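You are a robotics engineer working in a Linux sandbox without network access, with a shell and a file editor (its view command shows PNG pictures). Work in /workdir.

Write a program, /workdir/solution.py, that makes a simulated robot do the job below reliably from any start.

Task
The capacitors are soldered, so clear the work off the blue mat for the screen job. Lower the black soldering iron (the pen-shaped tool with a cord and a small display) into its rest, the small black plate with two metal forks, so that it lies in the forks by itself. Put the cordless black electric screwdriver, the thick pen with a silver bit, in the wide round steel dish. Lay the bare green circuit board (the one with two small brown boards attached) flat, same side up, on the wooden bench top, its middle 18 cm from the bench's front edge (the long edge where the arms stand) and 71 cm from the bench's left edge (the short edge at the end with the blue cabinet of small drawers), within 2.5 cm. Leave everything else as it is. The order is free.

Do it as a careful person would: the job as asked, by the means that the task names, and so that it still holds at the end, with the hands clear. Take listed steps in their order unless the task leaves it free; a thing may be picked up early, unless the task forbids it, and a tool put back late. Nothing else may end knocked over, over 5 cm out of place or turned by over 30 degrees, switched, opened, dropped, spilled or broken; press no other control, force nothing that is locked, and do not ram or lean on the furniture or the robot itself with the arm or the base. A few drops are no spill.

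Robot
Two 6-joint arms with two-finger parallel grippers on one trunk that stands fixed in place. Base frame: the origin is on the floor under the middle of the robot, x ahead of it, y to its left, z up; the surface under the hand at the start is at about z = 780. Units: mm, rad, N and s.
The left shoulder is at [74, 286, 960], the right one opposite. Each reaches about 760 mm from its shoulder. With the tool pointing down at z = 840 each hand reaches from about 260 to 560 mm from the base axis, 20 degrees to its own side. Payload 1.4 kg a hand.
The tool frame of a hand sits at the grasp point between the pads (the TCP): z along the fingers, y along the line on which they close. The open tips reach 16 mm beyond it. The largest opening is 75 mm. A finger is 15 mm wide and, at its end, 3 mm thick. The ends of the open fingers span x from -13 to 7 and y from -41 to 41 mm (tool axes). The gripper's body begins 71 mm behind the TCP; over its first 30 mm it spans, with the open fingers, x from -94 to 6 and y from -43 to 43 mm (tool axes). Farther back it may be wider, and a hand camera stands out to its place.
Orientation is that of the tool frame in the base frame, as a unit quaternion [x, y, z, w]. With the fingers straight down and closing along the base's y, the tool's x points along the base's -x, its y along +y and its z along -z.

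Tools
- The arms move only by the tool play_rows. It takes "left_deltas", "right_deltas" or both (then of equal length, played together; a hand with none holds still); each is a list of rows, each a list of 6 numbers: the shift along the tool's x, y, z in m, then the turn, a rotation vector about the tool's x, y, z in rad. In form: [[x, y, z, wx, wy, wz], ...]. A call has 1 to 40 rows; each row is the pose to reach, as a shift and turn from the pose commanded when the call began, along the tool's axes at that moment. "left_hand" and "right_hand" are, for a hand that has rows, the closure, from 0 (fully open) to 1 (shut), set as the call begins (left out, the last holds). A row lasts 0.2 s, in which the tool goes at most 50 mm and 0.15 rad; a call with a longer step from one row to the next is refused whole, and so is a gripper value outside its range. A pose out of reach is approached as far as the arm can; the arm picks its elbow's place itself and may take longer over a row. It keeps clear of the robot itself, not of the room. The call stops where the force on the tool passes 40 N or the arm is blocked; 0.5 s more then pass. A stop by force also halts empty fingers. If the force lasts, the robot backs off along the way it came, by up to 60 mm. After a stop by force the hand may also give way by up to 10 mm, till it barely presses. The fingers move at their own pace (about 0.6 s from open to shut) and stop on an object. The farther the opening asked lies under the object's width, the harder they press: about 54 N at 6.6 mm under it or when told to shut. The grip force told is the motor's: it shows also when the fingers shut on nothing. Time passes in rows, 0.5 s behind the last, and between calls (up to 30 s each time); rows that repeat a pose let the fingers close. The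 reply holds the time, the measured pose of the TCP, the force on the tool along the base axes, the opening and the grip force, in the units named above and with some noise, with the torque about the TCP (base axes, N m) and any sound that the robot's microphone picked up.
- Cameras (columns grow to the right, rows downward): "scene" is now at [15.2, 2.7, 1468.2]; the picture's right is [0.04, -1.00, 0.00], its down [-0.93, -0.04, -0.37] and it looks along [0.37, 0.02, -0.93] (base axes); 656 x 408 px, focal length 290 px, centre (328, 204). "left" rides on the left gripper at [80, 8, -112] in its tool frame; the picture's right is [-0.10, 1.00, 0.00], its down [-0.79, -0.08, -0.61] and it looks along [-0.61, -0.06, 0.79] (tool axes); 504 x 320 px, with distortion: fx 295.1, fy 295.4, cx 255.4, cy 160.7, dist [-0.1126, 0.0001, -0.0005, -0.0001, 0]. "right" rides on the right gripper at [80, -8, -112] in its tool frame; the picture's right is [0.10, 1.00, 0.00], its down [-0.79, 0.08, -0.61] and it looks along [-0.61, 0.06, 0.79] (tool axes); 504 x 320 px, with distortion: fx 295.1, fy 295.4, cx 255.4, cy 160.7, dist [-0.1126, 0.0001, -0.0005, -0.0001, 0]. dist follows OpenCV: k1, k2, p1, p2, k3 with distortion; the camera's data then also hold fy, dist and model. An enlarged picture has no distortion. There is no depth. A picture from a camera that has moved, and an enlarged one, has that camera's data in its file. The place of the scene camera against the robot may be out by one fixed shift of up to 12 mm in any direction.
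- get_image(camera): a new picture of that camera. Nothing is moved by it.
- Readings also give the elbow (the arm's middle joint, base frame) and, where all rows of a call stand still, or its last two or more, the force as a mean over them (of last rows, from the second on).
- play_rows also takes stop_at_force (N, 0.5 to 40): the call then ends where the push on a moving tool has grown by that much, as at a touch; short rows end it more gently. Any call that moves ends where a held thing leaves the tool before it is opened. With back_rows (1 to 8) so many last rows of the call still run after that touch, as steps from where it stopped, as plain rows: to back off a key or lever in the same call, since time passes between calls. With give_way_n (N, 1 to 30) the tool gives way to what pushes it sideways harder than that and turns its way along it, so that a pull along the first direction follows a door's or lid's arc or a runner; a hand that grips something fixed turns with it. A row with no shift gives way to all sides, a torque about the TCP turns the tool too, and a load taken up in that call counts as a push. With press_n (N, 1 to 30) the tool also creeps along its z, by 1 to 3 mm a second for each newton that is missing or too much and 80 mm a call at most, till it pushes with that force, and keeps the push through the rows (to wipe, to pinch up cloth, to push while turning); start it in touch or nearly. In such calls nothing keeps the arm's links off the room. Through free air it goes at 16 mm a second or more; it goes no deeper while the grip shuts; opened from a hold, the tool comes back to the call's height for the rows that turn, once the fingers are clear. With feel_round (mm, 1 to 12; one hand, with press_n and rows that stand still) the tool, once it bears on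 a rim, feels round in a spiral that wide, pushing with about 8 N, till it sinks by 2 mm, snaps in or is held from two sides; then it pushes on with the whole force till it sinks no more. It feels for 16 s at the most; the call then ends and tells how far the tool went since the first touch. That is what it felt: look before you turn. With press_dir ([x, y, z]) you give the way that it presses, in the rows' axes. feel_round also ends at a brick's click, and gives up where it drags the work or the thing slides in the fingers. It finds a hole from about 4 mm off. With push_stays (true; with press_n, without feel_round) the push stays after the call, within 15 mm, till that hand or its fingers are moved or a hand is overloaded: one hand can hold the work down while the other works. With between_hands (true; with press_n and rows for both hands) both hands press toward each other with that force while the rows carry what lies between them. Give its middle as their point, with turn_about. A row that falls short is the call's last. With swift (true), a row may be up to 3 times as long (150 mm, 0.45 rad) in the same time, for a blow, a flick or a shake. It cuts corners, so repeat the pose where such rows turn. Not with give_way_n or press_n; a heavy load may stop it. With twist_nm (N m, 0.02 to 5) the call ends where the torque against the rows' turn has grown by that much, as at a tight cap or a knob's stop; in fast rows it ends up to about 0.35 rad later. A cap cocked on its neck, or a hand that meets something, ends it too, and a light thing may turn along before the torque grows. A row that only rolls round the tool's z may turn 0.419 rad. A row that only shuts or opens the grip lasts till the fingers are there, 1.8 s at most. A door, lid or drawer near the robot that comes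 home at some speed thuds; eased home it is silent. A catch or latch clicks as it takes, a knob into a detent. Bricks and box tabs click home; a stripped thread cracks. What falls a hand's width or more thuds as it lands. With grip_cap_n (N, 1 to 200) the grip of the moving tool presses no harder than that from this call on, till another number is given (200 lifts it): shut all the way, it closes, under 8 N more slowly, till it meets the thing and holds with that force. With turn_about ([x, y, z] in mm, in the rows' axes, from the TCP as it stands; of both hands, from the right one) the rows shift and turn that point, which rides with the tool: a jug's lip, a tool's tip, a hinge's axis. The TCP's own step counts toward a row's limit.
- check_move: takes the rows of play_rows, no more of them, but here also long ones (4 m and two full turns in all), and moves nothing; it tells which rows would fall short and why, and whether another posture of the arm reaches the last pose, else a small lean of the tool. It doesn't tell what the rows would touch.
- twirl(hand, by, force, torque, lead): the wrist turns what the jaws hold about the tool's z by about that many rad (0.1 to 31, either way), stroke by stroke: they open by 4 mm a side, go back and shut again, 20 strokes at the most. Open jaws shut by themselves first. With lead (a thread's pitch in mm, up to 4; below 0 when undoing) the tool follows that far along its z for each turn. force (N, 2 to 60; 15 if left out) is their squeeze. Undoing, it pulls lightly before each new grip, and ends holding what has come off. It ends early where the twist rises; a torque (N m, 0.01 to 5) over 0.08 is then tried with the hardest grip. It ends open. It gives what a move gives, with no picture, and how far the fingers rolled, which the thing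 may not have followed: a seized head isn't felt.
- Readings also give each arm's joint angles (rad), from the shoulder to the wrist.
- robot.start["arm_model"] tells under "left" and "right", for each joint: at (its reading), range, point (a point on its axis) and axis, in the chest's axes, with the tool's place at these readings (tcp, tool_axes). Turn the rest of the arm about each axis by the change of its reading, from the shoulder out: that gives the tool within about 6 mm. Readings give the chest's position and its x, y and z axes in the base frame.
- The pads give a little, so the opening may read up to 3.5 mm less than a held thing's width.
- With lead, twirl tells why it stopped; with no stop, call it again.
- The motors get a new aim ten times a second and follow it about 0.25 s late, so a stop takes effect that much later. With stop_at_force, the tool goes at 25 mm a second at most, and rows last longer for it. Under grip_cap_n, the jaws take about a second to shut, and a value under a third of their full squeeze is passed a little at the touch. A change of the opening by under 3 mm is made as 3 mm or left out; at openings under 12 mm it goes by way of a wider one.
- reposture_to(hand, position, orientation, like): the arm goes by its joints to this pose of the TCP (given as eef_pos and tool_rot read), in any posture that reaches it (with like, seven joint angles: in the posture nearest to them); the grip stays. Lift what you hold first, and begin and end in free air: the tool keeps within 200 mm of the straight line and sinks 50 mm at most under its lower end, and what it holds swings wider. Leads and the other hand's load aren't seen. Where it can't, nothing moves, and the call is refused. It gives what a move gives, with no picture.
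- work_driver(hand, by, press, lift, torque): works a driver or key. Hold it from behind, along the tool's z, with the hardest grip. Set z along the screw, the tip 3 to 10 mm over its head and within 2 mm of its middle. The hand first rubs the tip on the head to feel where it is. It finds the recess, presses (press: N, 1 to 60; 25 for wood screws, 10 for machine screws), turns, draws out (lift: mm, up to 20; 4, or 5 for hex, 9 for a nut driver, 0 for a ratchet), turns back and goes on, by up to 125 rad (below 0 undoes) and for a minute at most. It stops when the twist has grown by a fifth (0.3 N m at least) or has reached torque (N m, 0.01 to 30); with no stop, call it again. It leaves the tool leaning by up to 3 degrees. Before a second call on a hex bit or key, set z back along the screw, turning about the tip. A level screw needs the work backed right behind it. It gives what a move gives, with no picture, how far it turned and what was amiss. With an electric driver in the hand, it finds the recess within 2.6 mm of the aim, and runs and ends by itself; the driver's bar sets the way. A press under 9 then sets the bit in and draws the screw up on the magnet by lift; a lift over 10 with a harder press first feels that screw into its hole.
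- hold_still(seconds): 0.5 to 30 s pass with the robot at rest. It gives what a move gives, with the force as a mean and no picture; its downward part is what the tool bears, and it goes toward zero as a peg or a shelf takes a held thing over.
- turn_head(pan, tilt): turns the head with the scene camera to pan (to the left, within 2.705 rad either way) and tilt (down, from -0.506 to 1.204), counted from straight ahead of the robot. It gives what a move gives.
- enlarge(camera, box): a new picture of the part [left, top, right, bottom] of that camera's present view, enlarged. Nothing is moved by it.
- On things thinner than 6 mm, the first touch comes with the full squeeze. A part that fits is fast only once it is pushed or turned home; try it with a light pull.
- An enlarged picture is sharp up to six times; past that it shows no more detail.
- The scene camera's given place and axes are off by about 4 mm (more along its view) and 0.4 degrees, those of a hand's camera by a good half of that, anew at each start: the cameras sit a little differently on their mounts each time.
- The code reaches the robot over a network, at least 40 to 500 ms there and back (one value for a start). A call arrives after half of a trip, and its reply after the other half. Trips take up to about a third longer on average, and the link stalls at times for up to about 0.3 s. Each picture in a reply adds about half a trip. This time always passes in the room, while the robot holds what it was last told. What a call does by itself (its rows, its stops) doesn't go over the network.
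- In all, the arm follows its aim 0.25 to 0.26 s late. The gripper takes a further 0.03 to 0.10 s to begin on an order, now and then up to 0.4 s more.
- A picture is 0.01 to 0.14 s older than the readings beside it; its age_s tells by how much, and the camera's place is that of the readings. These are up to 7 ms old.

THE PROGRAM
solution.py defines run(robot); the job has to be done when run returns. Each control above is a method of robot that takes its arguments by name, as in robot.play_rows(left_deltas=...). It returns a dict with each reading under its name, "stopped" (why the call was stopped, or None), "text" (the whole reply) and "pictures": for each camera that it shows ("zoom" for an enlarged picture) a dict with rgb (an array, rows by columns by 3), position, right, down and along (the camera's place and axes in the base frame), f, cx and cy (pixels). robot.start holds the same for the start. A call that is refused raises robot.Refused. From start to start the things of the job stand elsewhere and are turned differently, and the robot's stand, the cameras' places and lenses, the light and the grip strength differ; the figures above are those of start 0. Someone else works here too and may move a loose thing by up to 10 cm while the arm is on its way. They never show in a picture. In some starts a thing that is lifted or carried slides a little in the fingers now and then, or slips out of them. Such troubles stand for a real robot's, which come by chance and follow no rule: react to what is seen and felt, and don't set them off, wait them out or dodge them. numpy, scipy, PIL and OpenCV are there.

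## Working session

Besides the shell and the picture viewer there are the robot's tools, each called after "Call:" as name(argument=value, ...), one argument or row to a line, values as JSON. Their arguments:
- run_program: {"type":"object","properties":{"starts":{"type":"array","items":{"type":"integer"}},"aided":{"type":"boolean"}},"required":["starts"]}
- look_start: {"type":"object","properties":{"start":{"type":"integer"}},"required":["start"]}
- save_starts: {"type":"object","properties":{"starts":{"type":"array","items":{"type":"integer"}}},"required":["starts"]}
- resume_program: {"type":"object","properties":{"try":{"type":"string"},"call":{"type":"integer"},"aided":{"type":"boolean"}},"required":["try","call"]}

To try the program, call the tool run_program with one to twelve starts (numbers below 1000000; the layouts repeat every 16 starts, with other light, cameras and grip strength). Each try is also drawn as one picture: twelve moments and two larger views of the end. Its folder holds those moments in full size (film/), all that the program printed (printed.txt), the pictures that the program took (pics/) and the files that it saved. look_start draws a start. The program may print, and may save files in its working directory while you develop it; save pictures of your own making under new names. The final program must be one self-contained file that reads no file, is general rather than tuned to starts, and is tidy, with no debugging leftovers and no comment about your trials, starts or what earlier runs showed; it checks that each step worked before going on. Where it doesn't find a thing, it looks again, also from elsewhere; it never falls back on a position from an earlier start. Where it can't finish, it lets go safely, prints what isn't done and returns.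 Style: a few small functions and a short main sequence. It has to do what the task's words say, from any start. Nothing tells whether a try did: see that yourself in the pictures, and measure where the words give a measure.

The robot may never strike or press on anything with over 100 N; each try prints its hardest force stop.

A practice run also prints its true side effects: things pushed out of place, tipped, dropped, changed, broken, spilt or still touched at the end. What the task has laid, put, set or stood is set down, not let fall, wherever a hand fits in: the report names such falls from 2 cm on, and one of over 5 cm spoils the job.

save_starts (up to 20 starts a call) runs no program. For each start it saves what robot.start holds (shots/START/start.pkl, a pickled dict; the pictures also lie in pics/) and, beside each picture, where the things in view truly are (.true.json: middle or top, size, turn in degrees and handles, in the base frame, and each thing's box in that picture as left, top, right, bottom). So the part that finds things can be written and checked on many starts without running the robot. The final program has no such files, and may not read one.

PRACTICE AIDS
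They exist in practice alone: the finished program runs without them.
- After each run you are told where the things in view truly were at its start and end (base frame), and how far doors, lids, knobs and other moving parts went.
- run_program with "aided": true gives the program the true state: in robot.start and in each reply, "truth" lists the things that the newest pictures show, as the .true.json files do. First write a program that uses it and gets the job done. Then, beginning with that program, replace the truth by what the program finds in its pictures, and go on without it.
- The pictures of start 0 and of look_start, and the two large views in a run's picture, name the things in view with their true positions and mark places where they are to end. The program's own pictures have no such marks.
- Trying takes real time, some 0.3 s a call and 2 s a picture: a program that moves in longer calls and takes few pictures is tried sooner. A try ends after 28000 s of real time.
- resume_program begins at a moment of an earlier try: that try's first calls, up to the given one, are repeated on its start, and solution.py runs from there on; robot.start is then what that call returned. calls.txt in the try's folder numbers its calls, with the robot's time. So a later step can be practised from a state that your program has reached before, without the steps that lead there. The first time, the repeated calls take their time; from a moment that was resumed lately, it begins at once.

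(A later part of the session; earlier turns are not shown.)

Call:
run_program(
  starts=[3,7,9,11,12,14,15,16,17,22],
  aided=true,
)

```text
start 3: the program ran to its end; ended at 285 s after 153 calls; force stops 0; side effects: none; picture: runs/014_start3/film.png
truly, at the start (base frame, mm): soldering iron middle [519.0, -50.0, 797.0], turned -89.0 degrees; soldering iron cradle top [410.0, -170.0, 806.0], turned -90.0 degrees; electric screwdriver middle [552.0, -74.0, 790.0], turned -135.0 degrees; steel parts dish middle [323.0, -4.0, 801.0], turned -89.0 degrees; green circuit board middle [560.0, 87.0, 789.0], turned -55.0 degrees; workbench front strip top [305.0, 50.0, 780.0], turned -90.0 degrees; soldering iron rest middle [410.0, -170.0, 802.0], turned -90.0 degrees; brown power board middle [491.0, 115.0, 792.0], turned to -0.0 degrees (shut -12.0, open 35.0); four-wire ribbon middle [508.0, 121.0, 788.0], turned to 0.0 degrees (shut -35.0, open 5.0); brown headphone board middle [520.0, 152.0, 786.0], turned to 0.0 degrees (shut -30.0, open 30.0); wire nippers middle [582.0, -105.0, 786.0], turned -90.0 degrees; nippers handle middle [598.0, -141.0, 788.0], turned to -0.0 degrees (shut 0.0, open 21.0); narrow sorting mat middle [610.0, -226.0, 782.0], turned -90.0 degrees; volume wheel middle [591.0, 108.0, 790.0], turned to -0.0 degrees (shut 0.0, open 240.0); tester key middle [495.0, 316.0, 807.0], slid to -0.0 (shut 0.0, open 2.0); handheld battery drawer middle [540.0, -432.0, 788.0], slid to 0.1 (shut 0.0, open 58.0)
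truly, at the end (base frame, mm): soldering iron middle [411.0, -144.0, 812.0], turned -90.0 degrees; soldering iron cradle top [410.0, -170.0, 806.0], turned -90.0 degrees; electric screwdriver middle [346.0, 13.0, 821.0], turned -135.0 degrees; steel parts dish middle [323.0, -4.0, 801.0], turned -89.0 degrees; green circuit board middle [361.0, 192.0, 787.0], turned -54.0 degrees; workbench front strip top [305.0, 50.0, 780.0], turned -90.0 degrees; old 10 F capacitor c9 middle [269.0, 244.0, 789.0], turned -49.0 degrees; old 100 F capacitor c10 middle [301.0, 253.0, 785.0], turned -81.0 degrees; old 100 F capacitor c11 middle [303.0, 246.0, 785.0], turned -74.0 degrees; brown headphone board middle [326.0, 256.0, 784.0], turned to 2.1 degrees (shut -30.0, open 30.0); old 100 F capacitor c8 middle [285.0, 225.0, 792.0], turned -49.0 degrees; solder wire dispenser middle [476.0, 494.0, 788.0], turned -87.0 degrees; brown power board middle [292.0, 219.0, 790.0], turned to -0.1 degrees (shut -12.0, open 35.0); four-wire ribbon middle [312.0, 226.0, 786.0], turned to -6.6 degrees (shut -35.0, open 5.0); old 33 F capacitor c7 middle [295.0, 214.0, 790.0], turned -49.0 degrees; tweezers leg middle [463.0, 692.0, 783.0], turned to -0.0 degrees (shut 0.0, open 4.0)
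truly, parts that move: brown power board turns from -12 (shut) to 35 (open) degrees: -0 at the start, -0.1 to -0 on the way, -0.1 at the end; four-wire ribbon turns from -35 (shut) to 5 (open) degrees: 0 at the start, -6.6 to 0 on the way, -6.6 at the end; brown headphone board turns from -30 (shut) to 30 (open) degrees: 0 at the start, -4.7 to 2.1 on the way, 2.1 at the end; nippers handle turns from 0 (shut) to 21 (open) degrees: -0 at the start, -0 to -0 on the way, -0 at the end; volume wheel turns from 0 (shut) to 240 (open) degrees: -0 at the start, -0 to -0 on the way, 0 at the end; tester key slides from 0 (shut) to 2 (open) mm: -0 at the start, -0 to -0 on the way, -0 at the end; handheld battery drawer slides from 0 (shut) to 58 (open) mm: 0.1 at the start, 0.1 to 0.1 on the way, 0.1 at the end; tester spring contact slides from 0 (shut) to 2 (open) mm: -0 at the start, -0 to -0 on the way, -0 at the end

start 7: the program ran to its end; ended at 1212 s after 607 calls; force stops 0; side effects: none; picture: runs/014_start7/film.png
truly, at the start (base frame, mm): soldering iron middle [519.0, 0.0, 797.0], turned -89.0 degrees; soldering iron cradle top [410.0, -120.0, 806.0], turned -90.0 degrees; electric screwdriver middle [552.0, -24.0, 790.0], turned -135.0 degrees; steel parts dish middle [261.0, -20.0, 801.0], turned 85.0 degrees; green circuit board middle [560.0, 137.0, 789.0], turned -55.0 degrees; workbench front strip top [305.0, 100.0, 780.0], turned -90.0 degrees; soldering iron rest middle [410.0, -120.0, 802.0], turned -90.0 degrees; brown power board middle [491.0, 165.0, 792.0], turned to -0.0 degrees (shut -12.0, open 35.0); four-wire ribbon middle [508.0, 171.0, 788.0], turned to 0.0 degrees (shut -35.0, open 5.0); brown headphone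 board middle [520.0, 202.0, 786.0], turned to 0.0 degrees (shut -30.0, open 30.0); tester key middle [495.0, 366.0, 807.0], slid to -0.0 (shut 0.0, open 2.0); volume wheel middle [591.0, 158.0, 790.0], turned to -0.0 degrees (shut 0.0, open 240.0); tester spring contact middle [476.0, 415.0, 790.0], slid to -0.0 (shut 0.0, open 2.0); wire nippers middle [582.0, -55.0, 786.0], turned -90.0 degrees; parts tester middle [514.0, 390.0, 793.0], turned -90.0 degrees; large silicone mat middle [622.0, 104.0, 783.0], turned -90.0 degrees
truly, at the end (base frame, mm): soldering iron middle [411.0, -95.0, 812.0], turned -91.0 degrees; soldering iron cradle top [410.0, -120.0, 806.0], turned -90.0 degrees; electric screwdriver middle [278.0, 6.0, 821.0], turned -121.0 degrees; steel parts dish middle [261.0, -20.0, 801.0], turned 85.0 degrees; green circuit board middle [355.0, 254.0, 787.0], turned -51.0 degrees; workbench front strip top [305.0, 100.0, 780.0], turned -90.0 degrees; brown headphone board middle [312.0, 318.0, 784.0], turned to 4.1 degrees (shut -30.0, open 30.0); brown power board middle [285.0, 279.0, 790.0], turned to -1.4 degrees (shut -12.0, open 35.0); volume wheel middle [385.0, 278.0, 788.0], turned to 0.0 degrees (shut 0.0, open 240.0); solder wire dispenser middle [476.0, 544.0, 788.0], turned -87.0 degrees; parts tester middle [514.0, 390.0, 793.0], turned -90.0 degrees; fresh carbon filter middle [509.0, -640.0, 785.0], turned -90.0 degrees; handheld back shell middle [540.0, -450.0, 803.0], turned -90.0 degrees; case screw middle [486.0, -310.0, 782.0], turned 180.0 degrees
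truly, parts that move: brown power board turns from -12 (shut) to 35 (open) degrees: -0 at the start, -1.4 to -0 on the way, -1.4 at the end; four-wire ribbon turns from -35 (shut) to 5 (open) degrees: 0 at the start, -1.8 to 1.2 on the way, -1.7 at the end; brown headphone board turns from -30 (shut) to 30 (open) degrees: 0 at the start, -0.3 to 4.1 on the way, 4.1 at the end; tester key slides from 0 (shut) to 2 (open) mm: -0 at the start, -0 to -0 on the way, -0 at the end; volume wheel turns from 0 (shut) to 240 (open) degrees: -0 at the start, -0 to -0 on the way, 0 at the end; tester spring contact slides from 0 (shut) to 2 (open) mm: -0 at the start, -0 to -0 on the way, -0 at the end; handheld battery drawer slides from 0 (shut) to 58 (open) mm: 0.1 at the start, 0 to 0.1 on the way, 0 at the end; desoldering gun switch turns from -12 (shut) to 12 (open) degrees: -12 at the start, -12 to -12 on the way, -12 at the end
The circuit board is not moved yet: the move was stopped (stopped in row 7 (left hand): the held thing left the tool; the commanded pose is now the measured one).
The circuit board is not moved yet: it is not where it was seen.
The soldering iron is not moved yet: the iron's rest has been moved.
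The soldering iron is not moved yet: the iron's rest has been moved.
The soldering iron is not moved yet: the iron's rest has been moved.
The soldering iron is not moved yet: the iron's rest has been moved.
The soldering iron is not moved yet: the iron's rest has been moved.
The screwdriver is not moved yet: no hand reaches it.
The screwdriver is not moved yet: no hand reaches it.
The screwdriver is not moved yet: no hand reaches it.
The screwdriver is not moved yet: no hand reaches it.
The screwdriver is not moved yet: no hand reaches it.
The screwdriver is not moved yet: no hand reaches it.

start 9: the program ran to its end; ended at 407 s after 277 calls; force stops 0; side effects: driver tipped; picture: runs/014_start9/film.png
truly, at the start (base frame, mm): soldering iron middle [519.0, -49.0, 797.0], turned -89.0 degrees; soldering iron cradle top [410.0, -170.0, 806.0], turned -90.0 degrees; electric screwdriver middle [552.0, -74.0, 790.0], turned -135.0 degrees; steel parts dish middle [282.0, 16.0, 801.0], turned -95.0 degrees; green circuit board middle [560.0, 87.0, 789.0], turned -55.0 degrees; workbench front strip top [305.0, 50.0, 780.0], turned -90.0 degrees; soldering iron rest middle [410.0, -170.0, 802.0], turned -90.0 degrees; brown power board middle [491.0, 115.0, 792.0], turned to -0.0 degrees (shut -12.0, open 35.0); four-wire ribbon middle [508.0, 121.0, 788.0], turned to 0.0 degrees (shut -35.0, open 5.0); brown headphone board middle [520.0, 152.0, 786.0], turned to 0.0 degrees (shut -30.0, open 30.0); wire nippers middle [582.0, -105.0, 786.0], turned -90.0 degrees; tester key middle [495.0, 316.0, 807.0], slid to -0.0 (shut 0.0, open 2.0); volume wheel middle [591.0, 108.0, 790.0], turned to -0.0 degrees (shut 0.0, open 240.0);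 nippers handle middle [598.0, -141.0, 788.0], turned to -0.0 degrees (shut 0.0, open 21.0); tester spring contact middle [476.0, 365.0, 790.0], slid to -0.0 (shut 0.0, open 2.0); narrow sorting mat middle [610.0, -226.0, 782.0], turned -90.0 degrees
truly, at the end (base frame, mm): soldering iron middle [410.0, -142.0, 812.0], turned -90.0 degrees; soldering iron cradle top [410.0, -170.0, 806.0], turned -90.0 degrees; electric screwdriver middle [301.0, 34.0, 821.0], turned -136.0 degrees; steel parts dish middle [282.0, 16.0, 801.0], turned -95.0 degrees; green circuit board middle [363.0, 193.0, 787.0], turned -55.0 degrees; workbench front strip top [305.0, 50.0, 780.0], turned -90.0 degrees; old 10 F capacitor c9 middle [272.0, 246.0, 789.0], turned -50.0 degrees; old 100 F capacitor c10 middle [303.0, 254.0, 785.0], turned -79.0 degrees; old 100 F capacitor c11 middle [305.0, 247.0, 785.0], turned -79.0 degrees; old 100 F capacitor c8 middle [288.0, 227.0, 792.0], turned -50.0 degrees; brown headphone board middle [328.0, 258.0, 784.0], turned to 2.4 degrees (shut -30.0, open 30.0); brown power board middle [295.0, 221.0, 790.0], turned to -1.0 degrees (shut -12.0, open 35.0); old 33 F capacitor c7 middle [298.0, 216.0, 790.0], turned -50.0 degrees; four-wire ribbon middle [314.0, 228.0, 786.0], turned to -6.1 degrees (shut -35.0, open 5.0); solder wire dispenser middle [476.0, 494.0, 788.0], turned -87.0 degrees; old 100 F capacitor c5 middle [374.0, 204.0, 786.0], turned -53.0 degrees
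truly, parts that move: brown power board turns from -12 (shut) to 35 (open) degrees: -0 at the start, -1 to -0 on the way, -1 at the end; four-wire ribbon turns from -35 (shut) to 5 (open) degrees: 0 at the start, -6.1 to 0.1 on the way, -6.1 at the end; brown headphone board turns from -30 (shut) to 30 (open) degrees: 0 at the start, -0.9 to 2.4 on the way, 2.4 at the end; tester key slides from 0 (shut) to 2 (open) mm: -0 at the start, -0 to -0 on the way, -0 at the end; volume wheel turns from 0 (shut) to 240 (open) degrees: -0 at the start, -0 to -0 on the way, 0 at the end; nippers handle turns from 0 (shut) to 21 (open) degrees: -0 at the start, -0 to -0 on the way, -0 at the end; tester spring contact slides from 0 (shut) to 2 (open) mm: -0 at the start, -0 to -0 on the way, -0 at the end; handheld battery drawer slides from 0 (shut) to 58 (open) mm: 0.1 at the start, 0.1 to 0.1 on the way, 0.1 at the end
The screwdriver is not moved yet: the move was stopped (stopped in row 5 (right hand): the held thing left the tool; the commanded pose is now the measured one).
The screwdriver is not moved yet: the move was stopped (stopped in row 6 (right hand): the held thing left the tool; the commanded pose is now the measured one).
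The screwdriver is not moved yet: the move was stopped (stopped in row 5 (right hand): the held thing left the tool; the commanded pose is now the measured one).

start 11: the program ran to its end; ended at 230 s after 165 calls; force stops 0; side effects: none; picture: runs/014_start11/film.png
truly, at the start (base frame, mm): soldering iron middle [519.0, 0.0, 797.0], turned -89.0 degrees; soldering iron cradle top [410.0, -120.0, 806.0], turned -90.0 degrees; electric screwdriver middle [552.0, -24.0, 790.0], turned -135.0 degrees; steel parts dish middle [265.0, 4.0, 801.0], turned 65.0 degrees; green circuit board middle [560.0, 137.0, 789.0], turned -55.0 degrees; workbench front strip top [305.0, 100.0, 780.0], turned -90.0 degrees; soldering iron rest middle [410.0, -120.0, 802.0], turned -90.0 degrees; brown power board middle [491.0, 165.0, 792.0], turned to -0.0 degrees (shut -12.0, open 35.0); four-wire ribbon middle [508.0, 171.0, 788.0], turned to 0.0 degrees (shut -35.0, open 5.0); brown headphone board middle [520.0, 202.0, 786.0], turned to 0.0 degrees (shut -30.0, open 30.0); wire nippers middle [582.0, -55.0, 786.0], turned -90.0 degrees; nippers handle middle [598.0, -91.0, 788.0], turned to -0.0 degrees (shut 0.0, open 21.0); volume wheel middle [591.0, 158.0, 790.0], turned to -0.0 degrees (shut 0.0, open 240.0); narrow sorting mat middle [610.0, -176.0, 782.0], turned -90.0 degrees; tester key middle [495.0, 366.0, 807.0], slid to -0.0 (shut 0.0, open 2.0); large silicone mat middle [622.0, 104.0, 783.0], turned -90.0 degrees
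truly, at the end (base frame, mm): soldering iron middle [412.0, -91.0, 812.0], turned -90.0 degrees; soldering iron cradle top [410.0, -120.0, 806.0], turned -90.0 degrees; electric screwdriver middle [282.0, 32.0, 821.0], turned -120.0 degrees; steel parts dish middle [265.0, 4.0, 801.0], turned 65.0 degrees; green circuit board middle [359.0, 248.0, 787.0], turned -55.0 degrees; workbench front strip top [305.0, 100.0, 780.0], turned -90.0 degrees; old 10 F capacitor c9 middle [268.0, 302.0, 789.0], turned -50.0 degrees; old 100 F capacitor c10 middle [297.0, 309.0, 785.0], turned -60.0 degrees; old 100 F capacitor c11 middle [300.0, 302.0, 785.0], turned -58.0 degrees; old 100 F capacitor c8 middle [284.0, 283.0, 792.0], turned -50.0 degrees; brown headphone board middle [322.0, 314.0, 784.0], turned to 4.7 degrees (shut -30.0, open 30.0); brown power board middle [291.0, 277.0, 790.0], turned to 0.0 degrees (shut -12.0, open 35.0); old 33 F capacitor c7 middle [294.0, 272.0, 790.0], turned -50.0 degrees; four-wire ribbon middle [309.0, 283.0, 786.0], turned to -3.7 degrees (shut -35.0, open 5.0); solder wire dispenser middle [476.0, 544.0, 788.0], turned -87.0 degrees; old 10 F capacitor c4 middle [330.0, 228.0, 786.0], turned -55.0 degrees
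truly, parts that move: brown power board turns from -12 (shut) to 35 (open) degrees: -0 at the start, -0 to -0 on the way, 0 at the end; four-wire ribbon turns from -35 (shut) to 5 (open) degrees: 0 at the start, -3.7 to 0.1 on the way, -3.7 at the end; brown headphone board turns from -30 (shut) to 30 (open) degrees: 0 at the start, 0 to 4.7 on the way, 4.7 at the end; nippers handle turns from 0 (shut) to 21 (open) degrees: -0 at the start, -0 to -0 on the way, -0 at the end; volume wheel turns from 0 (shut) to 240 (open) degrees: -0 at the start, -0 to -0 on the way, 0 at the end; tester key slides from 0 (shut) to 2 (open) mm: -0 at the start, -0 to -0 on the way, -0 at the end; handheld battery drawer slides from 0 (shut) to 58 (open) mm: 0.1 at the start, 0.1 to 0.1 on the way, 0.1 at the end; tester spring contact slides from 0 (shut) to 2 (open) mm: -0 at the start, -0 to -0 on the way, -0 at the end

start 12: the program ran to its end; ended at 229 s after 165 calls; force stops 0; side effects: none; picture: runs/014_start12/film.png
truly, at the start (base frame, mm): soldering iron middle [519.0, -50.0, 797.0], turned -89.0 degrees; soldering iron cradle top [410.0, -170.0, 806.0], turned -90.0 degrees; electric screwdriver middle [552.0, -74.0, 790.0], turned -135.0 degrees; steel parts dish middle [253.0, -68.0, 801.0], turned 151.0 degrees; green circuit board middle [560.0, 87.0, 789.0], turned -55.0 degrees; workbench front strip top [305.0, 50.0, 780.0], turned -90.0 degrees; soldering iron rest middle [410.0, -170.0, 802.0], turned -90.0 degrees; brown power board middle [491.0, 115.0, 792.0], turned to -0.0 degrees (shut -12.0, open 35.0); four-wire ribbon middle [508.0, 121.0, 788.0], turned to 0.0 degrees (shut -35.0, open 5.0); brown headphone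 board middle [520.0, 152.0, 786.0], turned to 0.0 degrees (shut -30.0, open 30.0); wire nippers middle [582.0, -105.0, 786.0], turned -90.0 degrees; nippers handle middle [598.0, -141.0, 788.0], turned to -0.0 degrees (shut 0.0, open 21.0); tester key middle [495.0, 316.0, 807.0], slid to -0.0 (shut 0.0, open 2.0); narrow sorting mat middle [610.0, -226.0, 782.0], turned -90.0 degrees; volume wheel middle [591.0, 108.0, 790.0], turned to -0.0 degrees (shut 0.0, open 240.0); tester spring contact middle [476.0, 365.0, 790.0], slid to -0.0 (shut 0.0, open 2.0)
truly, at the end (base frame, mm): soldering iron middle [410.0, -145.0, 812.0], turned -91.0 degrees; soldering iron cradle top [410.0, -170.0, 806.0], turned -90.0 degrees; electric screwdriver middle [273.0, -37.0, 822.0], turned -120.0 degrees; steel parts dish middle [253.0, -68.0, 801.0], turned 151.0 degrees; green circuit board middle [364.0, 180.0, 787.0], turned -55.0 degrees; workbench front strip top [305.0, 50.0, 780.0], turned -90.0 degrees; old 10 F capacitor c9 middle [273.0, 233.0, 789.0], turned -49.0 degrees; old 100 F capacitor c10 middle [305.0, 239.0, 785.0], turned -81.0 degrees; old 100 F capacitor c11 middle [308.0, 232.0, 785.0], turned -82.0 degrees; brown headphone board middle [329.0, 245.0, 784.0], turned to 10.6 degrees (shut -30.0, open 30.0); old 100 F capacitor c8 middle [289.0, 214.0, 792.0], turned -49.0 degrees; solder wire dispenser middle [476.0, 494.0, 788.0], turned -87.0 degrees; brown power board middle [296.0, 208.0, 790.0], turned to 0.0 degrees (shut -12.0, open 35.0); four-wire ribbon middle [316.0, 215.0, 786.0], turned to -7.3 degrees (shut -35.0, open 5.0); old 33 F capacitor c7 middle [299.0, 203.0, 790.0], turned -49.0 degrees; case screw middle [486.0, -360.0, 782.0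], turned 180.0 degrees
truly, parts that move: brown power board turns from -12 (shut) to 35 (open) degrees: -0 at the start, -0 to -0 on the way, 0 at the end; four-wire ribbon turns from -35 (shut) to 5 (open) degrees: 0 at the start, -7.5 to 0 on the way, -7.3 at the end; brown headphone board turns from -30 (shut) to 30 (open) degrees: 0 at the start, 0 to 10.6 on the way, 10.6 at the end; nippers handle turns from 0 (shut) to 21 (open) degrees: -0 at the start, -0 to -0 on the way, -0 at the end; tester key slides from 0 (shut) to 2 (open) mm: -0 at the start, -0 to -0 on the way, -0 at the end; volume wheel turns from 0 (shut) to 240 (open) degrees: -0 at the start, -0 to -0 on the way, 0 at the end; tester spring contact slides from 0 (shut) to 2 (open) mm: -0 at the start, -0 to -0 on the way, -0 at the end; handheld battery drawer slides from 0 (shut) to 58 (open) mm: 0.1 at the start, 0.1 to 0.1 on the way, 0.1 at the end

start 14: the program ran to its end; ended at 229 s after 163 calls; force stops 0; side effects: none; picture: runs/014_start14/film.png
truly, at the start (base frame, mm): soldering iron middle [519.0, -50.0, 797.0], turned -89.0 degrees; soldering iron cradle top [410.0, -170.0, 806.0], turned -90.0 degrees; electric screwdriver middle [552.0, -74.0, 790.0], turned -135.0 degrees; steel parts dish middle [263.0, 2.0, 801.0], turned 89.0 degrees; green circuit board middle [560.0, 87.0, 789.0], turned -55.0 degrees; workbench front strip top [305.0, 50.0, 780.0], turned -90.0 degrees; soldering iron rest middle [410.0, -170.0, 802.0], turned -90.0 degrees; brown power board middle [491.0, 115.0, 792.0], turned to -0.0 degrees (shut -12.0, open 35.0); four-wire ribbon middle [508.0, 121.0, 788.0], turned to 0.0 degrees (shut -35.0, open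 5.0); brown headphone board middle [520.0, 152.0, 786.0], turned to 0.0 degrees (shut -30.0, open 30.0); wire nippers middle [582.0, -105.0, 786.0], turned -90.0 degrees; nippers handle middle [598.0, -141.0, 788.0], turned to -0.0 degrees (shut 0.0, open 21.0); tester key middle [495.0, 316.0, 807.0], slid to -0.0 (shut 0.0, open 2.0); narrow sorting mat middle [610.0, -226.0, 782.0], turned -90.0 degrees; volume wheel middle [591.0, 108.0, 790.0], turned to -0.0 degrees (shut 0.0, open 240.0); tester spring contact middle [476.0, 365.0, 790.0], slid to -0.0 (shut 0.0, open 2.0)
truly, at the end (base frame, mm): soldering iron middle [410.0, -143.0, 812.0], turned -90.0 degrees; soldering iron cradle top [410.0, -170.0, 806.0], turned -90.0 degrees; electric screwdriver middle [284.0, 26.0, 821.0], turned -135.0 degrees; steel parts dish middle [263.0, 2.0, 801.0], turned 89.0 degrees; green circuit board middle [361.0, 192.0, 787.0], turned -54.0 degrees; workbench front strip top [305.0, 50.0, 780.0], turned -90.0 degrees; old 10 F capacitor c9 middle [269.0, 244.0, 789.0], turned -49.0 degrees; old 100 F capacitor c10 middle [298.0, 252.0, 785.0], turned -75.0 degrees; old 100 F capacitor c11 middle [301.0, 245.0, 785.0], turned -77.0 degrees; brown headphone board middle [323.0, 257.0, 784.0], turned to 2.7 degrees (shut -30.0, open 30.0); old 100 F capacitor c8 middle [286.0, 226.0, 792.0], turned -49.0 degrees; brown power board middle [292.0, 219.0, 790.0], turned to 0.0 degrees (shut -12.0, open 35.0); four-wire ribbon middle [311.0, 226.0, 786.0], turned to -3.4 degrees (shut -35.0, open 5.0); old 33 F capacitor c7 middle [296.0, 214.0, 790.0], turned -49.0 degrees; solder wire dispenser middle [476.0, 494.0, 788.0], turned -87.0 degrees; case screw middle [486.0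, -360.0, 782.0], turned 180.0 degrees
truly, parts that move: brown power board turns from -12 (shut) to 35 (open) degrees: -0 at the start, -0 to -0 on the way, 0 at the end; four-wire ribbon turns from -35 (shut) to 5 (open) degrees: 0 at the start, -3.4 to 0.2 on the way, -3.4 at the end; brown headphone board turns from -30 (shut) to 30 (open) degrees: 0 at the start, -0.1 to 2.7 on the way, 2.7 at the end; nippers handle turns from 0 (shut) to 21 (open) degrees: -0 at the start, -0 to -0 on the way, -0 at the end; tester key slides from 0 (shut) to 2 (open) mm: -0 at the start, -0 to -0 on the way, -0 at the end; volume wheel turns from 0 (shut) to 240 (open) degrees: -0 at the start, -0 to -0 on the way, 0 at the end; tester spring contact slides from 0 (shut) to 2 (open) mm: -0 at the start, -0 to -0 on the way, -0 at the end; handheld battery drawer slides from 0 (shut) to 58 (open) mm: 0.1 at the start, 0.1 to 0.1 on the way, 0.1 at the end

start 15: the program ran to its end; ended at 242 s after 166 calls; force stops 0; side effects: none; picture: runs/014_start15/film.png
truly, at the start (base frame, mm): soldering iron middle [519.0, -99.0, 797.0], turned -89.0 degrees; soldering iron cradle top [410.0, -220.0, 806.0], turned -90.0 degrees; electric screwdriver middle [552.0, -124.0, 790.0], turned -135.0 degrees; steel parts dish middle [285.0, -35.0, 801.0], turned 165.0 degrees; green circuit board middle [560.0, 37.0, 789.0], turned -55.0 degrees; workbench front strip top [305.0, 0.0, 780.0], turned -90.0 degrees; soldering iron rest middle [410.0, -220.0, 802.0], turned -90.0 degrees; brown power board middle [491.0, 65.0, 792.0], turned to -0.0 degrees (shut -12.0, open 35.0); four-wire ribbon middle [508.0, 71.0, 788.0], turned to 0.0 degrees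 (shut -35.0, open 5.0); brown headphone board middle [520.0, 102.0, 786.0], turned to 0.0 degrees (shut -30.0, open 30.0); wire nippers middle [582.0, -155.0, 786.0], turned -90.0 degrees; tester key middle [495.0, 266.0, 807.0], slid to -0.0 (shut 0.0, open 2.0); nippers handle middle [598.0, -191.0, 788.0], turned to -0.0 degrees (shut 0.0, open 21.0); volume wheel middle [591.0, 58.0, 790.0], turned to -0.0 degrees (shut 0.0, open 240.0); narrow sorting mat middle [610.0, -276.0, 782.0], turned -90.0 degrees; tester spring contact middle [476.0, 315.0, 790.0], slid to -0.0 (shut 0.0, open 2.0)
truly, at the end (base frame, mm): soldering iron middle [409.0, -190.0, 812.0], turned -90.0 degrees; soldering iron cradle top [410.0, -220.0, 806.0], turned -90.0 degrees; electric screwdriver middle [304.0, -17.0, 821.0], turned -135.0 degrees; steel parts dish middle [285.0, -35.0, 801.0], turned 165.0 degrees; green circuit board middle [362.0, 133.0, 787.0], turned -55.0 degrees; workbench front strip top [305.0, 0.0, 780.0], turned -90.0 degrees; iron temperature key middle [409.0, -265.0, 817.0], slid to -0.0 (shut 0.0, open 1.0); solder wire dispenser middle [476.0, 444.0, 788.0], turned -87.0 degrees; tweezers leg middle [463.0, 642.0, 783.0], turned to -0.0 degrees (shut 0.0, open 4.0); case screw middle [487.0, -410.0, 782.0], turned -180.0 degrees; tweezers middle [468.0, 631.0, 783.0], turned -86.0 degrees; brown headphone board middle [324.0, 198.0, 784.0], turned to 1.4 degrees (shut -30.0, open 30.0); iron heat key middle [409.0, -214.0, 817.0], slid to -0.0 (shut 0.0, open 1.0); brown power board middle [293.0, 161.0, 790.0], turned to -0.0 degrees (shut -12.0, open 35.0); soldering iron rest middle [410.0, -220.0, 802.0], turned -90.0 degrees; handheld battery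 drawer middle [540.0, -482.0, 788.0], slid to 0.0 (shut 0.0, open 58.0)
truly, parts that move: brown power board turns from -12 (shut) to 35 (open) degrees: -0 at the start, -0 to -0 on the way, -0 at the end; four-wire ribbon turns from -35 (shut) to 5 (open) degrees: 0 at the start, -2.8 to 0 on the way, -2.8 at the end; brown headphone board turns from -30 (shut) to 30 (open) degrees: 0 at the start, 0 to 1.4 on the way, 1.4 at the end; tester key slides from 0 (shut) to 2 (open) mm: -0 at the start, -0 to -0 on the way, -0 at the end; nippers handle turns from 0 (shut) to 21 (open) degrees: -0 at the start, -0 to -0 on the way, -0 at the end; volume wheel turns from 0 (shut) to 240 (open) degrees: -0 at the start, -0 to -0 on the way, 0 at the end; tester spring contact slides from 0 (shut) to 2 (open) mm: -0 at the start, -0 to -0 on the way, -0 at the end; handheld battery drawer slides from 0 (shut) to 58 (open) mm: 0.1 at the start, 0 to 0.1 on the way, 0 at the end

start 16: the program ran to its end; ended at 263 s after 166 calls; force stops 0; side effects: none; picture: runs/014_start16/film.png
truly, at the start (base frame, mm): soldering iron middle [519.0, -100.0, 797.0], turned -89.0 degrees; soldering iron cradle top [410.0, -220.0, 806.0], turned -90.0 degrees; electric screwdriver middle [552.0, -124.0, 790.0], turned -135.0 degrees; steel parts dish middle [344.0, -48.0, 801.0], turned 120.0 degrees; green circuit board middle [560.0, 37.0, 789.0], turned -55.0 degrees; workbench front strip top [305.0, 0.0, 780.0], turned -90.0 degrees; soldering iron rest middle [410.0, -220.0, 802.0], turned -90.0 degrees; brown power board middle [491.0, 65.0, 792.0], turned to -0.0 degrees (shut -12.0, open 35.0); four-wire ribbon middle [508.0, 71.0, 788.0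], turned to 0.0 degrees (shut -35.0, open 5.0); brown headphone board middle [520.0, 102.0, 786.0], turned to 0.0 degrees (shut -30.0, open 30.0); wire nippers middle [582.0, -155.0, 786.0], turned -90.0 degrees; tester key middle [495.0, 266.0, 807.0], slid to -0.0 (shut 0.0, open 2.0); nippers handle middle [598.0, -191.0, 788.0], turned to -0.0 degrees (shut 0.0, open 21.0); volume wheel middle [591.0, 58.0, 790.0], turned to -0.0 degrees (shut 0.0, open 240.0); narrow sorting mat middle [610.0, -276.0, 782.0], turned -90.0 degrees; tester spring contact middle [476.0, 315.0, 790.0], slid to -0.0 (shut 0.0, open 2.0)
truly, at the end (base frame, mm): soldering iron middle [409.0, -202.0, 812.0], turned -91.0 degrees; soldering iron cradle top [410.0, -220.0, 806.0], turned -90.0 degrees; electric screwdriver middle [362.0, -28.0, 821.0], turned -135.0 degrees; steel parts dish middle [344.0, -48.0, 801.0], turned 121.0 degrees; green circuit board middle [364.0, 144.0, 787.0], turned -55.0 degrees; workbench front strip top [305.0, 0.0, 780.0], turned -90.0 degrees; solder wire dispenser middle [476.0, 444.0, 788.0], turned -87.0 degrees; brown headphone board middle [324.0, 209.0, 784.0], turned to -0.9 degrees (shut -30.0, open 30.0); tweezers leg middle [463.0, 642.0, 783.0], turned to -0.0 degrees (shut 0.0, open 4.0); tweezers middle [468.0, 631.0, 783.0], turned -86.0 degrees; case screw middle [486.0, -410.0, 782.0], turned 180.0 degrees; brown power board middle [295.0, 172.0, 790.0], turned to 0.2 degrees (shut -12.0, open 35.0); four-wire ribbon middle [313.0, 178.0, 786.0], turned to -0.3 degrees (shut -35.0, open 5.0); handheld back shell middle [540.0, -550.0, 803.0], turned -90.0 degrees; handheld battery drawer middle [540.0, -482.0, 788.0], slid to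 0.0 (shut 0.0, open 58.0); soldering iron rest middle [410.0, -220.0, 802.0], turned -90.0 degrees
truly, parts that move: brown power board turns from -12 (shut) to 35 (open) degrees: -0 at the start, -0 to 0.2 on the way, 0.2 at the end; four-wire ribbon turns from -35 (shut) to 5 (open) degrees: 0 at the start, -2.3 to 0 on the way, -0.3 at the end; brown headphone board turns from -30 (shut) to 30 (open) degrees: 0 at the start, -1 to 1.8 on the way, -0.9 at the end; tester key slides from 0 (shut) to 2 (open) mm: -0 at the start, -0 to -0 on the way, -0 at the end; nippers handle turns from 0 (shut) to 21 (open) degrees: -0 at the start, -0 to -0 on the way, -0 at the end; volume wheel turns from 0 (shut) to 240 (open) degrees: -0 at the start, -0 to -0 on the way, 0 at the end; tester spring contact slides from 0 (shut) to 2 (open) mm: -0 at the start, -0 to -0 on the way, -0 at the end; handheld battery drawer slides from 0 (shut) to 58 (open) mm: 0.1 at the start, 0 to 0.1 on the way, 0 at the end

start 17: the program ran to its end; ended at 226 s after 159 calls; force stops 0; side effects: none; picture: runs/014_start17/film.png
truly, at the start (base frame, mm): soldering iron middle [519.0, -50.0, 797.0], turned -89.0 degrees; soldering iron cradle top [410.0, -170.0, 806.0], turned -90.0 degrees; electric screwdriver middle [552.0, -74.0, 790.0], turned -135.0 degrees; steel parts dish middle [265.0, 17.0, 801.0], turned 162.0 degrees; green circuit board middle [560.0, 87.0, 789.0], turned -55.0 degrees; workbench front strip top [305.0, 50.0, 780.0], turned -90.0 degrees; soldering iron rest middle [410.0, -170.0, 802.0], turned -90.0 degrees; brown power board middle [491.0, 115.0, 792.0], turned to -0.0 degrees (shut -12.0, open 35.0); four-wire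 ribbon middle [508.0, 121.0, 788.0], turned to 0.0 degrees (shut -35.0, open 5.0); brown headphone board middle [520.0, 152.0, 786.0], turned to 0.0 degrees (shut -30.0, open 30.0); tester key middle [495.0, 316.0, 807.0], slid to -0.0 (shut 0.0, open 2.0); volume wheel middle [591.0, 108.0, 790.0], turned to -0.0 degrees (shut 0.0, open 240.0); tester spring contact middle [476.0, 365.0, 790.0], slid to -0.0 (shut 0.0, open 2.0); parts tester middle [514.0, 340.0, 793.0], turned -90.0 degrees; wire nippers middle [582.0, -105.0, 786.0], turned -90.0 degrees; large silicone mat middle [622.0, 54.0, 783.0], turned -90.0 degrees
truly, at the end (base frame, mm): soldering iron middle [409.0, -140.0, 812.0], turned -91.0 degrees; soldering iron cradle top [410.0, -170.0, 806.0], turned -90.0 degrees; electric screwdriver middle [282.0, 45.0, 821.0], turned -120.0 degrees; steel parts dish middle [265.0, 17.0, 801.0], turned 162.0 degrees; green circuit board middle [361.0, 194.0, 787.0], turned -55.0 degrees; old 10 F capacitor c9 middle [270.0, 247.0, 789.0], turned -49.0 degrees; old 100 F capacitor c10 middle [299.0, 251.0, 785.0], turned -76.0 degrees; brown headphone board middle [323.0, 260.0, 784.0], turned to 14.0 degrees (shut -30.0, open 30.0); old 100 F capacitor c11 middle [303.0, 244.0, 785.0], turned -75.0 degrees; old 100 F capacitor c8 middle [286.0, 228.0, 792.0], turned -49.0 degrees; brown power board middle [293.0, 222.0, 790.0], turned to -0.0 degrees (shut -12.0, open 35.0); four-wire ribbon middle [312.0, 229.0, 786.0], turned to -4.5 degrees (shut -35.0, open 5.0); old 33 F capacitor c7 middle [296.0, 217.0, 790.0], turned -49.0 degrees; solder wire dispenser middle [476.0, 494.0, 788.0], turned -87.0 degrees; old 100 F capacitor c5 middle [373.0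, 205.0, 786.0], turned -56.0 degrees; tweezers leg middle [463.0, 692.0, 783.0], turned to -0.0 degrees (shut 0.0, open 4.0)
truly, parts that move: brown power board turns from -12 (shut) to 35 (open) degrees: -0 at the start, -0.1 to -0 on the way, -0 at the end; four-wire ribbon turns from -35 (shut) to 5 (open) degrees: 0 at the start, -4.6 to 0 on the way, -4.5 at the end; brown headphone board turns from -30 (shut) to 30 (open) degrees: 0 at the start, 0 to 14 on the way, 14 at the end; tester key slides from 0 (shut) to 2 (open) mm: -0 at the start, -0 to -0 on the way, -0 at the end; volume wheel turns from 0 (shut) to 240 (open) degrees: -0 at the start, -0 to -0 on the way, 0 at the end; tester spring contact slides from 0 (shut) to 2 (open) mm: -0 at the start, -0 to -0 on the way, -0 at the end; handheld battery drawer slides from 0 (shut) to 58 (open) mm: 0.1 at the start, 0.1 to 0.1 on the way, 0.1 at the end; desoldering gun switch turns from -12 (shut) to 12 (open) degrees: -12 at the start, -12 to -12 on the way, -12 at the end

start 22: the program ran to its end; ended at 259 s after 161 calls; force stops 0; side effects: none; picture: runs/014_start22/film.png
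truly, at the start (base frame, mm): soldering iron middle [569.0, -99.0, 797.0], turned -89.0 degrees; soldering iron cradle top [460.0, -220.0, 806.0], turned -90.0 degrees; electric screwdriver middle [602.0, -124.0, 790.0], turned -135.0 degrees; steel parts dish middle [305.0, -57.0, 801.0], turned -98.0 degrees; green circuit board middle [610.0, 37.0, 789.0], turned -55.0 degrees; workbench front strip top [355.0, 0.0, 780.0], turned -90.0 degrees; soldering iron rest middle [460.0, -220.0, 802.0], turned -90.0 degrees; brown power board middle [541.0, 65.0, 792.0], turned to -0.0 degrees (shut -12.0, open 35.0); four-wire ribbon middle [558.0, 71.0, 788.0], turned to 0.0 degrees (shut -35.0, open 5.0); brown headphone board middle [570.0, 102.0, 786.0], turned to 0.0 degrees (shut -30.0, open 30.0); tester key middle [545.0, 266.0, 807.0], slid to -0.0 (shut 0.0, open 2.0); wire nippers middle [632.0, -155.0, 786.0], turned -90.0 degrees; tester spring contact middle [526.0, 315.0, 790.0], slid to -0.0 (shut 0.0, open 2.0); parts tester middle [564.0, 290.0, 793.0], turned -90.0 degrees; nippers handle middle [648.0, -191.0, 788.0], turned to -0.0 degrees (shut 0.0, open 21.0); volume wheel middle [641.0, 58.0, 790.0], turned to -0.0 degrees (shut 0.0, open 240.0)
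truly, at the end (base frame, mm): soldering iron middle [461.0, -195.0, 812.0], turned -90.0 degrees; soldering iron cradle top [460.0, -220.0, 806.0], turned -90.0 degrees; electric screwdriver middle [329.0, -38.0, 821.0], turned -135.0 degrees; steel parts dish middle [305.0, -57.0, 801.0], turned -98.0 degrees; green circuit board middle [404.0, 126.0, 787.0], turned -54.0 degrees; workbench front strip top [355.0, 0.0, 780.0], turned -90.0 degrees; iron temperature key middle [460.0, -270.0, 817.0], slid to -0.0 (shut 0.0, open 1.0); solder wire dispenser middle [526.0, 444.0, 788.0], turned -87.0 degrees; brown headphone board middle [366.0, 190.0, 784.0], turned to -1.6 degrees (shut -30.0, open 30.0); case screw middle [537.0, -410.0, 782.0], turned -180.0 degrees; brown power board middle [335.0, 153.0, 790.0], turned to -1.3 degrees (shut -12.0, open 35.0); iron heat key middle [461.0, -219.0, 817.0], slid to -0.0 (shut 0.0, open 1.0); tweezers leg middle [513.0, 642.0, 783.0], turned to -0.0 degrees (shut 0.0, open 4.0); tweezers middle [518.0, 631.0, 783.0], turned -86.0 degrees
truly, parts that move: brown power board turns from -12 (shut) to 35 (open) degrees: -0 at the start, -1.3 to -0 on the way, -1.3 at the end; four-wire ribbon turns from -35 (shut) to 5 (open) degrees: 0 at the start, -3.4 to 0 on the way, -3.4 at the end; brown headphone board turns from -30 (shut) to 30 (open) degrees: 0 at the start, -1.6 to 0 on the way, -1.6 at the end; tester key slides from 0 (shut) to 2 (open) mm: -0 at the start, -0 to -0 on the way, -0 at the end; tester spring contact slides from 0 (shut) to 2 (open) mm: -0 at the start, -0 to -0 on the way, -0 at the end; nippers handle turns from 0 (shut) to 21 (open) degrees: -0 at the start, -0 to -0 on the way, -0 at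 the end; volume wheel turns from 0 (shut) to 240 (open) degrees: -0 at the start, -0 to -0 on the way, 0 at the end; handheld battery drawer slides from 0 (shut) to 58 (open) mm: 0.1 at the start, 0.1 to 0.1 on the way, 0.1 at the end
```

```bash
cd /workdir && python3 dev/sum.py runs/014_start* | cut -c1-260; cat dev/lg.sh
```

```text
014_start11 
   17 L0.36/0/19/0>-55 fit.87 0/19/0 fit.94 dn-0.9 hand[-0,0,-2,-0,0,-0].95 put-1.06 DONE1 
   65 R0.36/180/16/-8>-90 fit.88 180/37/0 fit.91 dn0.5 holder.64 hand[-0,-0,2,0,1,0].48 put-1.48 DONE2 x x 
   114 R0.36/180/25/0>-119 fit.56 x x 
   122 R0.36/180/25/0>-119 fit.60 dn1.4 holder.72 hand[0,0,-1,0,-1,-0].69 put2.13 DONE3
014_start12 
   17 L0.36/0/22/0>-55 fit.90 0/22/0 fit.87 dn-1.0 hand[-0,0,-1,-0,0,-0].95 put-0.73 DONE1 
   65 R0.36/180/22/0>-90 fit.95 180/10/-8 fit.70 dn1.0 holder.62 hand[0,0,-1,0,-0,-0].57 put-1.02 DONE2 x x 
   114 R0.36/180/19/0>-120 fit.61 x x 
   122 R0.36/180/19/0>-120 fit.68 dn2.6 holder.77 hand[-0,-0,0,0,-1,-0].50 put1.40 DONE3
014_start14 
   17 L0.36/0/25/0>-55 fit.87 0/25/0 fit.92 dn-0.2 hand[-0,1,-1,-0,0,0].95 put-0.34 DONE1 
   65 R0.36/180/22/0>-90 fit.72 180/22/0 fit.93 dn0.1 holder.62 hand[-0,-0,0,-0,0,-0].82 put-1.93 DONE2 
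   112 R0.36/180/16/0>-135 fit.58 180/16/0 fit.61 dn1.4 holder.93 hand[-0,-0,0,0,0,-0].93 put0.39 DONE3
014_start15 nomatch0.03 nomatch0.23 
   17 R0.36/0/34/0>-55 fit.86 0/37/0 fit.83 dn-0.2 hand[-0,0,-2,-0,0,0].85 put-0.35 DONE1 
   67 R0.36/180/25/0>-90 fit.77 180/22/0 fit.91 dn1.0 holder.67 hand[0,0,-2,0,-1,-0].90 put-0.18 DONE2 
   115 R0.36/180/19/0>-135 fit.57 180/19/0 fit.68 dn2.2 holder.94 hand[0,-0,-1,0,-2,-0].83 put0.23 DONE3
014_start16 nomatch0.22 
   17 R0.36/0/34/0>-55 fit.93 0/31/0 fit.84 dn-0.2 hand[-0,-1,-2,0,0,-0].91 put-1.08 DONE1 
   65 R0.36/180/10/0>-90 fit.89 180/10/0 fit.95 dn-3.8 holder.62 hand[-0,-0,1,0,-0,-0].43 put-6.45 DONE2 
   116 R0.36/180/10/0>-135 fit.59 180/10/0 fit.62 dn2.6 holder.95 hand[0,0,-1,-0,-1,0].91 put-1.16 DONE3
014_start17 
   17 L0.36/0/25/0>-55 fit.87 0/25/0 fit.90 dn-0.9 hand[-0,1,-1,-0,0,0].95 put1.44 DONE1 
   63 R0.36/180/25/0>-90 fit.65 180/28/0 fit.90 dn-0.7 holder.62 hand[1,0,-2,0,-1,-0].74 put1.73 DONE2 
   109 R0.36/180/19/0>-134 fit.60 x x 
   117 R0.36/180/19/0>-120 fit.58 dn2.9 holder.91 hand[0,-0,-1,0,-1,-0].62 put1.90 DONE3
014_start22 nomatch0.07 
   17 R0.36/0/40/0>-55 fit.82 0/37/0 nomatch0.22 nomatch0.20 fit.82 dn0.6 hand[-0,-0,-1,0,0,0].85 put-0.08 DONE1 
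   64 R0.36/180/10/-8>-90 fit.74 180/10/-8 fit.74 dn0.8 holder.75 hand[1,0,-1,0,-1,-0].87 put-0.34 DONE2 
   111 R0.36/180/22/0>-135 fit.58 180/22/0 fit.56 dn2.5 holder.88 hand[1,0,-2,-0,-2,0].56 put3.09 DONE3
014_start3 
   17 L0.36/0/22/0>-54 fit.93 0/22/0 fit.96 dn-0.2 hand[-0,0,-1,-0,0,0].98 put-0.51 DONE1 
   63 R0.36/180/22/0>-89 fit.89 180/25/0 fit.93 dn0.1 holder.62 hand[-0,-0,-0,0,-1,-0].86 put0.73 DONE2 
   108 R0.36/180/19/0>-134 fit.57 180/19/0 fit.57 dn1.2 holder.95 hand[0,0,-1,0,-1,-0].80 put0.66 DONE3
014_start7 
   17 L0.36/0/16/0>-54 fit.86 0/13/0 fit.95 dn1.7 TROUBLE(slip) DONE0 
   59 L0.36/0/10/0>-52 fit.57 TROUBLE(it is not where it was seen) DONE0 
   79 L0.36/0/10/0>-52 fit.67 0/10/0 fit.67 dn3.5 hand[-0,-0,0,2,-0,-0].91 put3.71 DONE1 
   127 R0.36/180/22/-8>-89 fit.98 180/40/0 fit.89 dn-2.4 holder.34 TROUBLE(the iron's rest has been moved) DONE1 
   174 R0.36/180/13/-16>-89 fit.80 180/43/0 fit.83 dn-1.7 holder.36 TROUBLE(the iron's rest has been moved) DONE1 
   219 R0.36/180/28/-8>-89 fit.94 180/40/0 fit.89 dn1.0 holder.30 TROUBLE(the iron's rest has been moved) DONE1 
   264 R0.36/180/25/-8>-89 fit.96 180/40/0 fit.86 dn-2.0 holder.35 TROUBLE(the iron's rest has been moved) DONE1 
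   309 R0.36/180/28/-8>-89 fit.94 180/40/0 fit.89 dn0.7 holder.31 TROUBLE(the iron's rest has been moved) DONE1 
   353 R0.36/180/37/0>-89 fit.63 180/37/0 fit.89 dn-3.3 holder.54 hand[-0,-0,2,-0,0,-0].25 put-2.17 DONE2 x x 
   421 R0.36/180/28/0>-119 fit.57 x x 
   429 R0.36/180/25/0>-120 fit.67 dn-2.0 holder.50 hand[0,0,0,0,-1,-0].14 put7.47 DONE2 TROUBLE(no hand reaches it) DONE2 TROUBLE(no hand reaches it) DONE2 TROUBLE(no hand reaches it) DONE2 TROUBLE(no hand reaches it) DONE2 TROUBLE(no hand reaches it) DONE2 TR
014_start9 
   17 L0.36/0/22/0>-55 fit.84 0/22/0 fit.91 dn-1.6 hand[-0,2,-1,-0,0,0].91 put-0.23 DONE1 
   65 R0.36/180/19/0>-89 fit.92 180/22/0 fit.92 dn0.4 holder.62 hand[-0,0,-0,0,-1,-0].73 put-0.71 DONE2 
   111 R0.36/180/16/0>-134 fit.58 180/16/0 fit.68 dn1.6 TROUBLE(slip) DONE2 
   152 R0.36/180/13/0>-135 fit.61 180/16/0 fit.68 dn3.3 TROUBLE(slip) DONE2 
   193 R0.36/180/10/0>-135 fit.58 180/13/0 fit.56 dn0.2 TROUBLE(slip) DONE2 
   228 R0.36/180/10/0>-135 fit.55 180/10/0 fit.60 dn0.2 holder.95 hand[-0,0,0,-0,0,-0].71 put-1.63 DONE3
#!/bin/bash
# compact log: lg.sh RUN [pattern to drop]
grep -v "${2:-step\|match\|edge\|grip\|locate\|fingers [lr]}" /workdir/runs/$1/log.txt | sed "s/'soldering iron rest'/rest/; s/'soldering iron'/iron/; s/'electric screwdriver'/sd/; s/'green circuit board'/board/; s/'steel parts dish'/dish/; s/'wire nippers'/nip/; s/\.0\([],]\)/\1/g; s/  */ /g; s/; the commanded pose is now the measured one//" | grep -v "find \(steel\|iron's\).* \(1.00\|0.9.\)$" | cut -c1-170
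```

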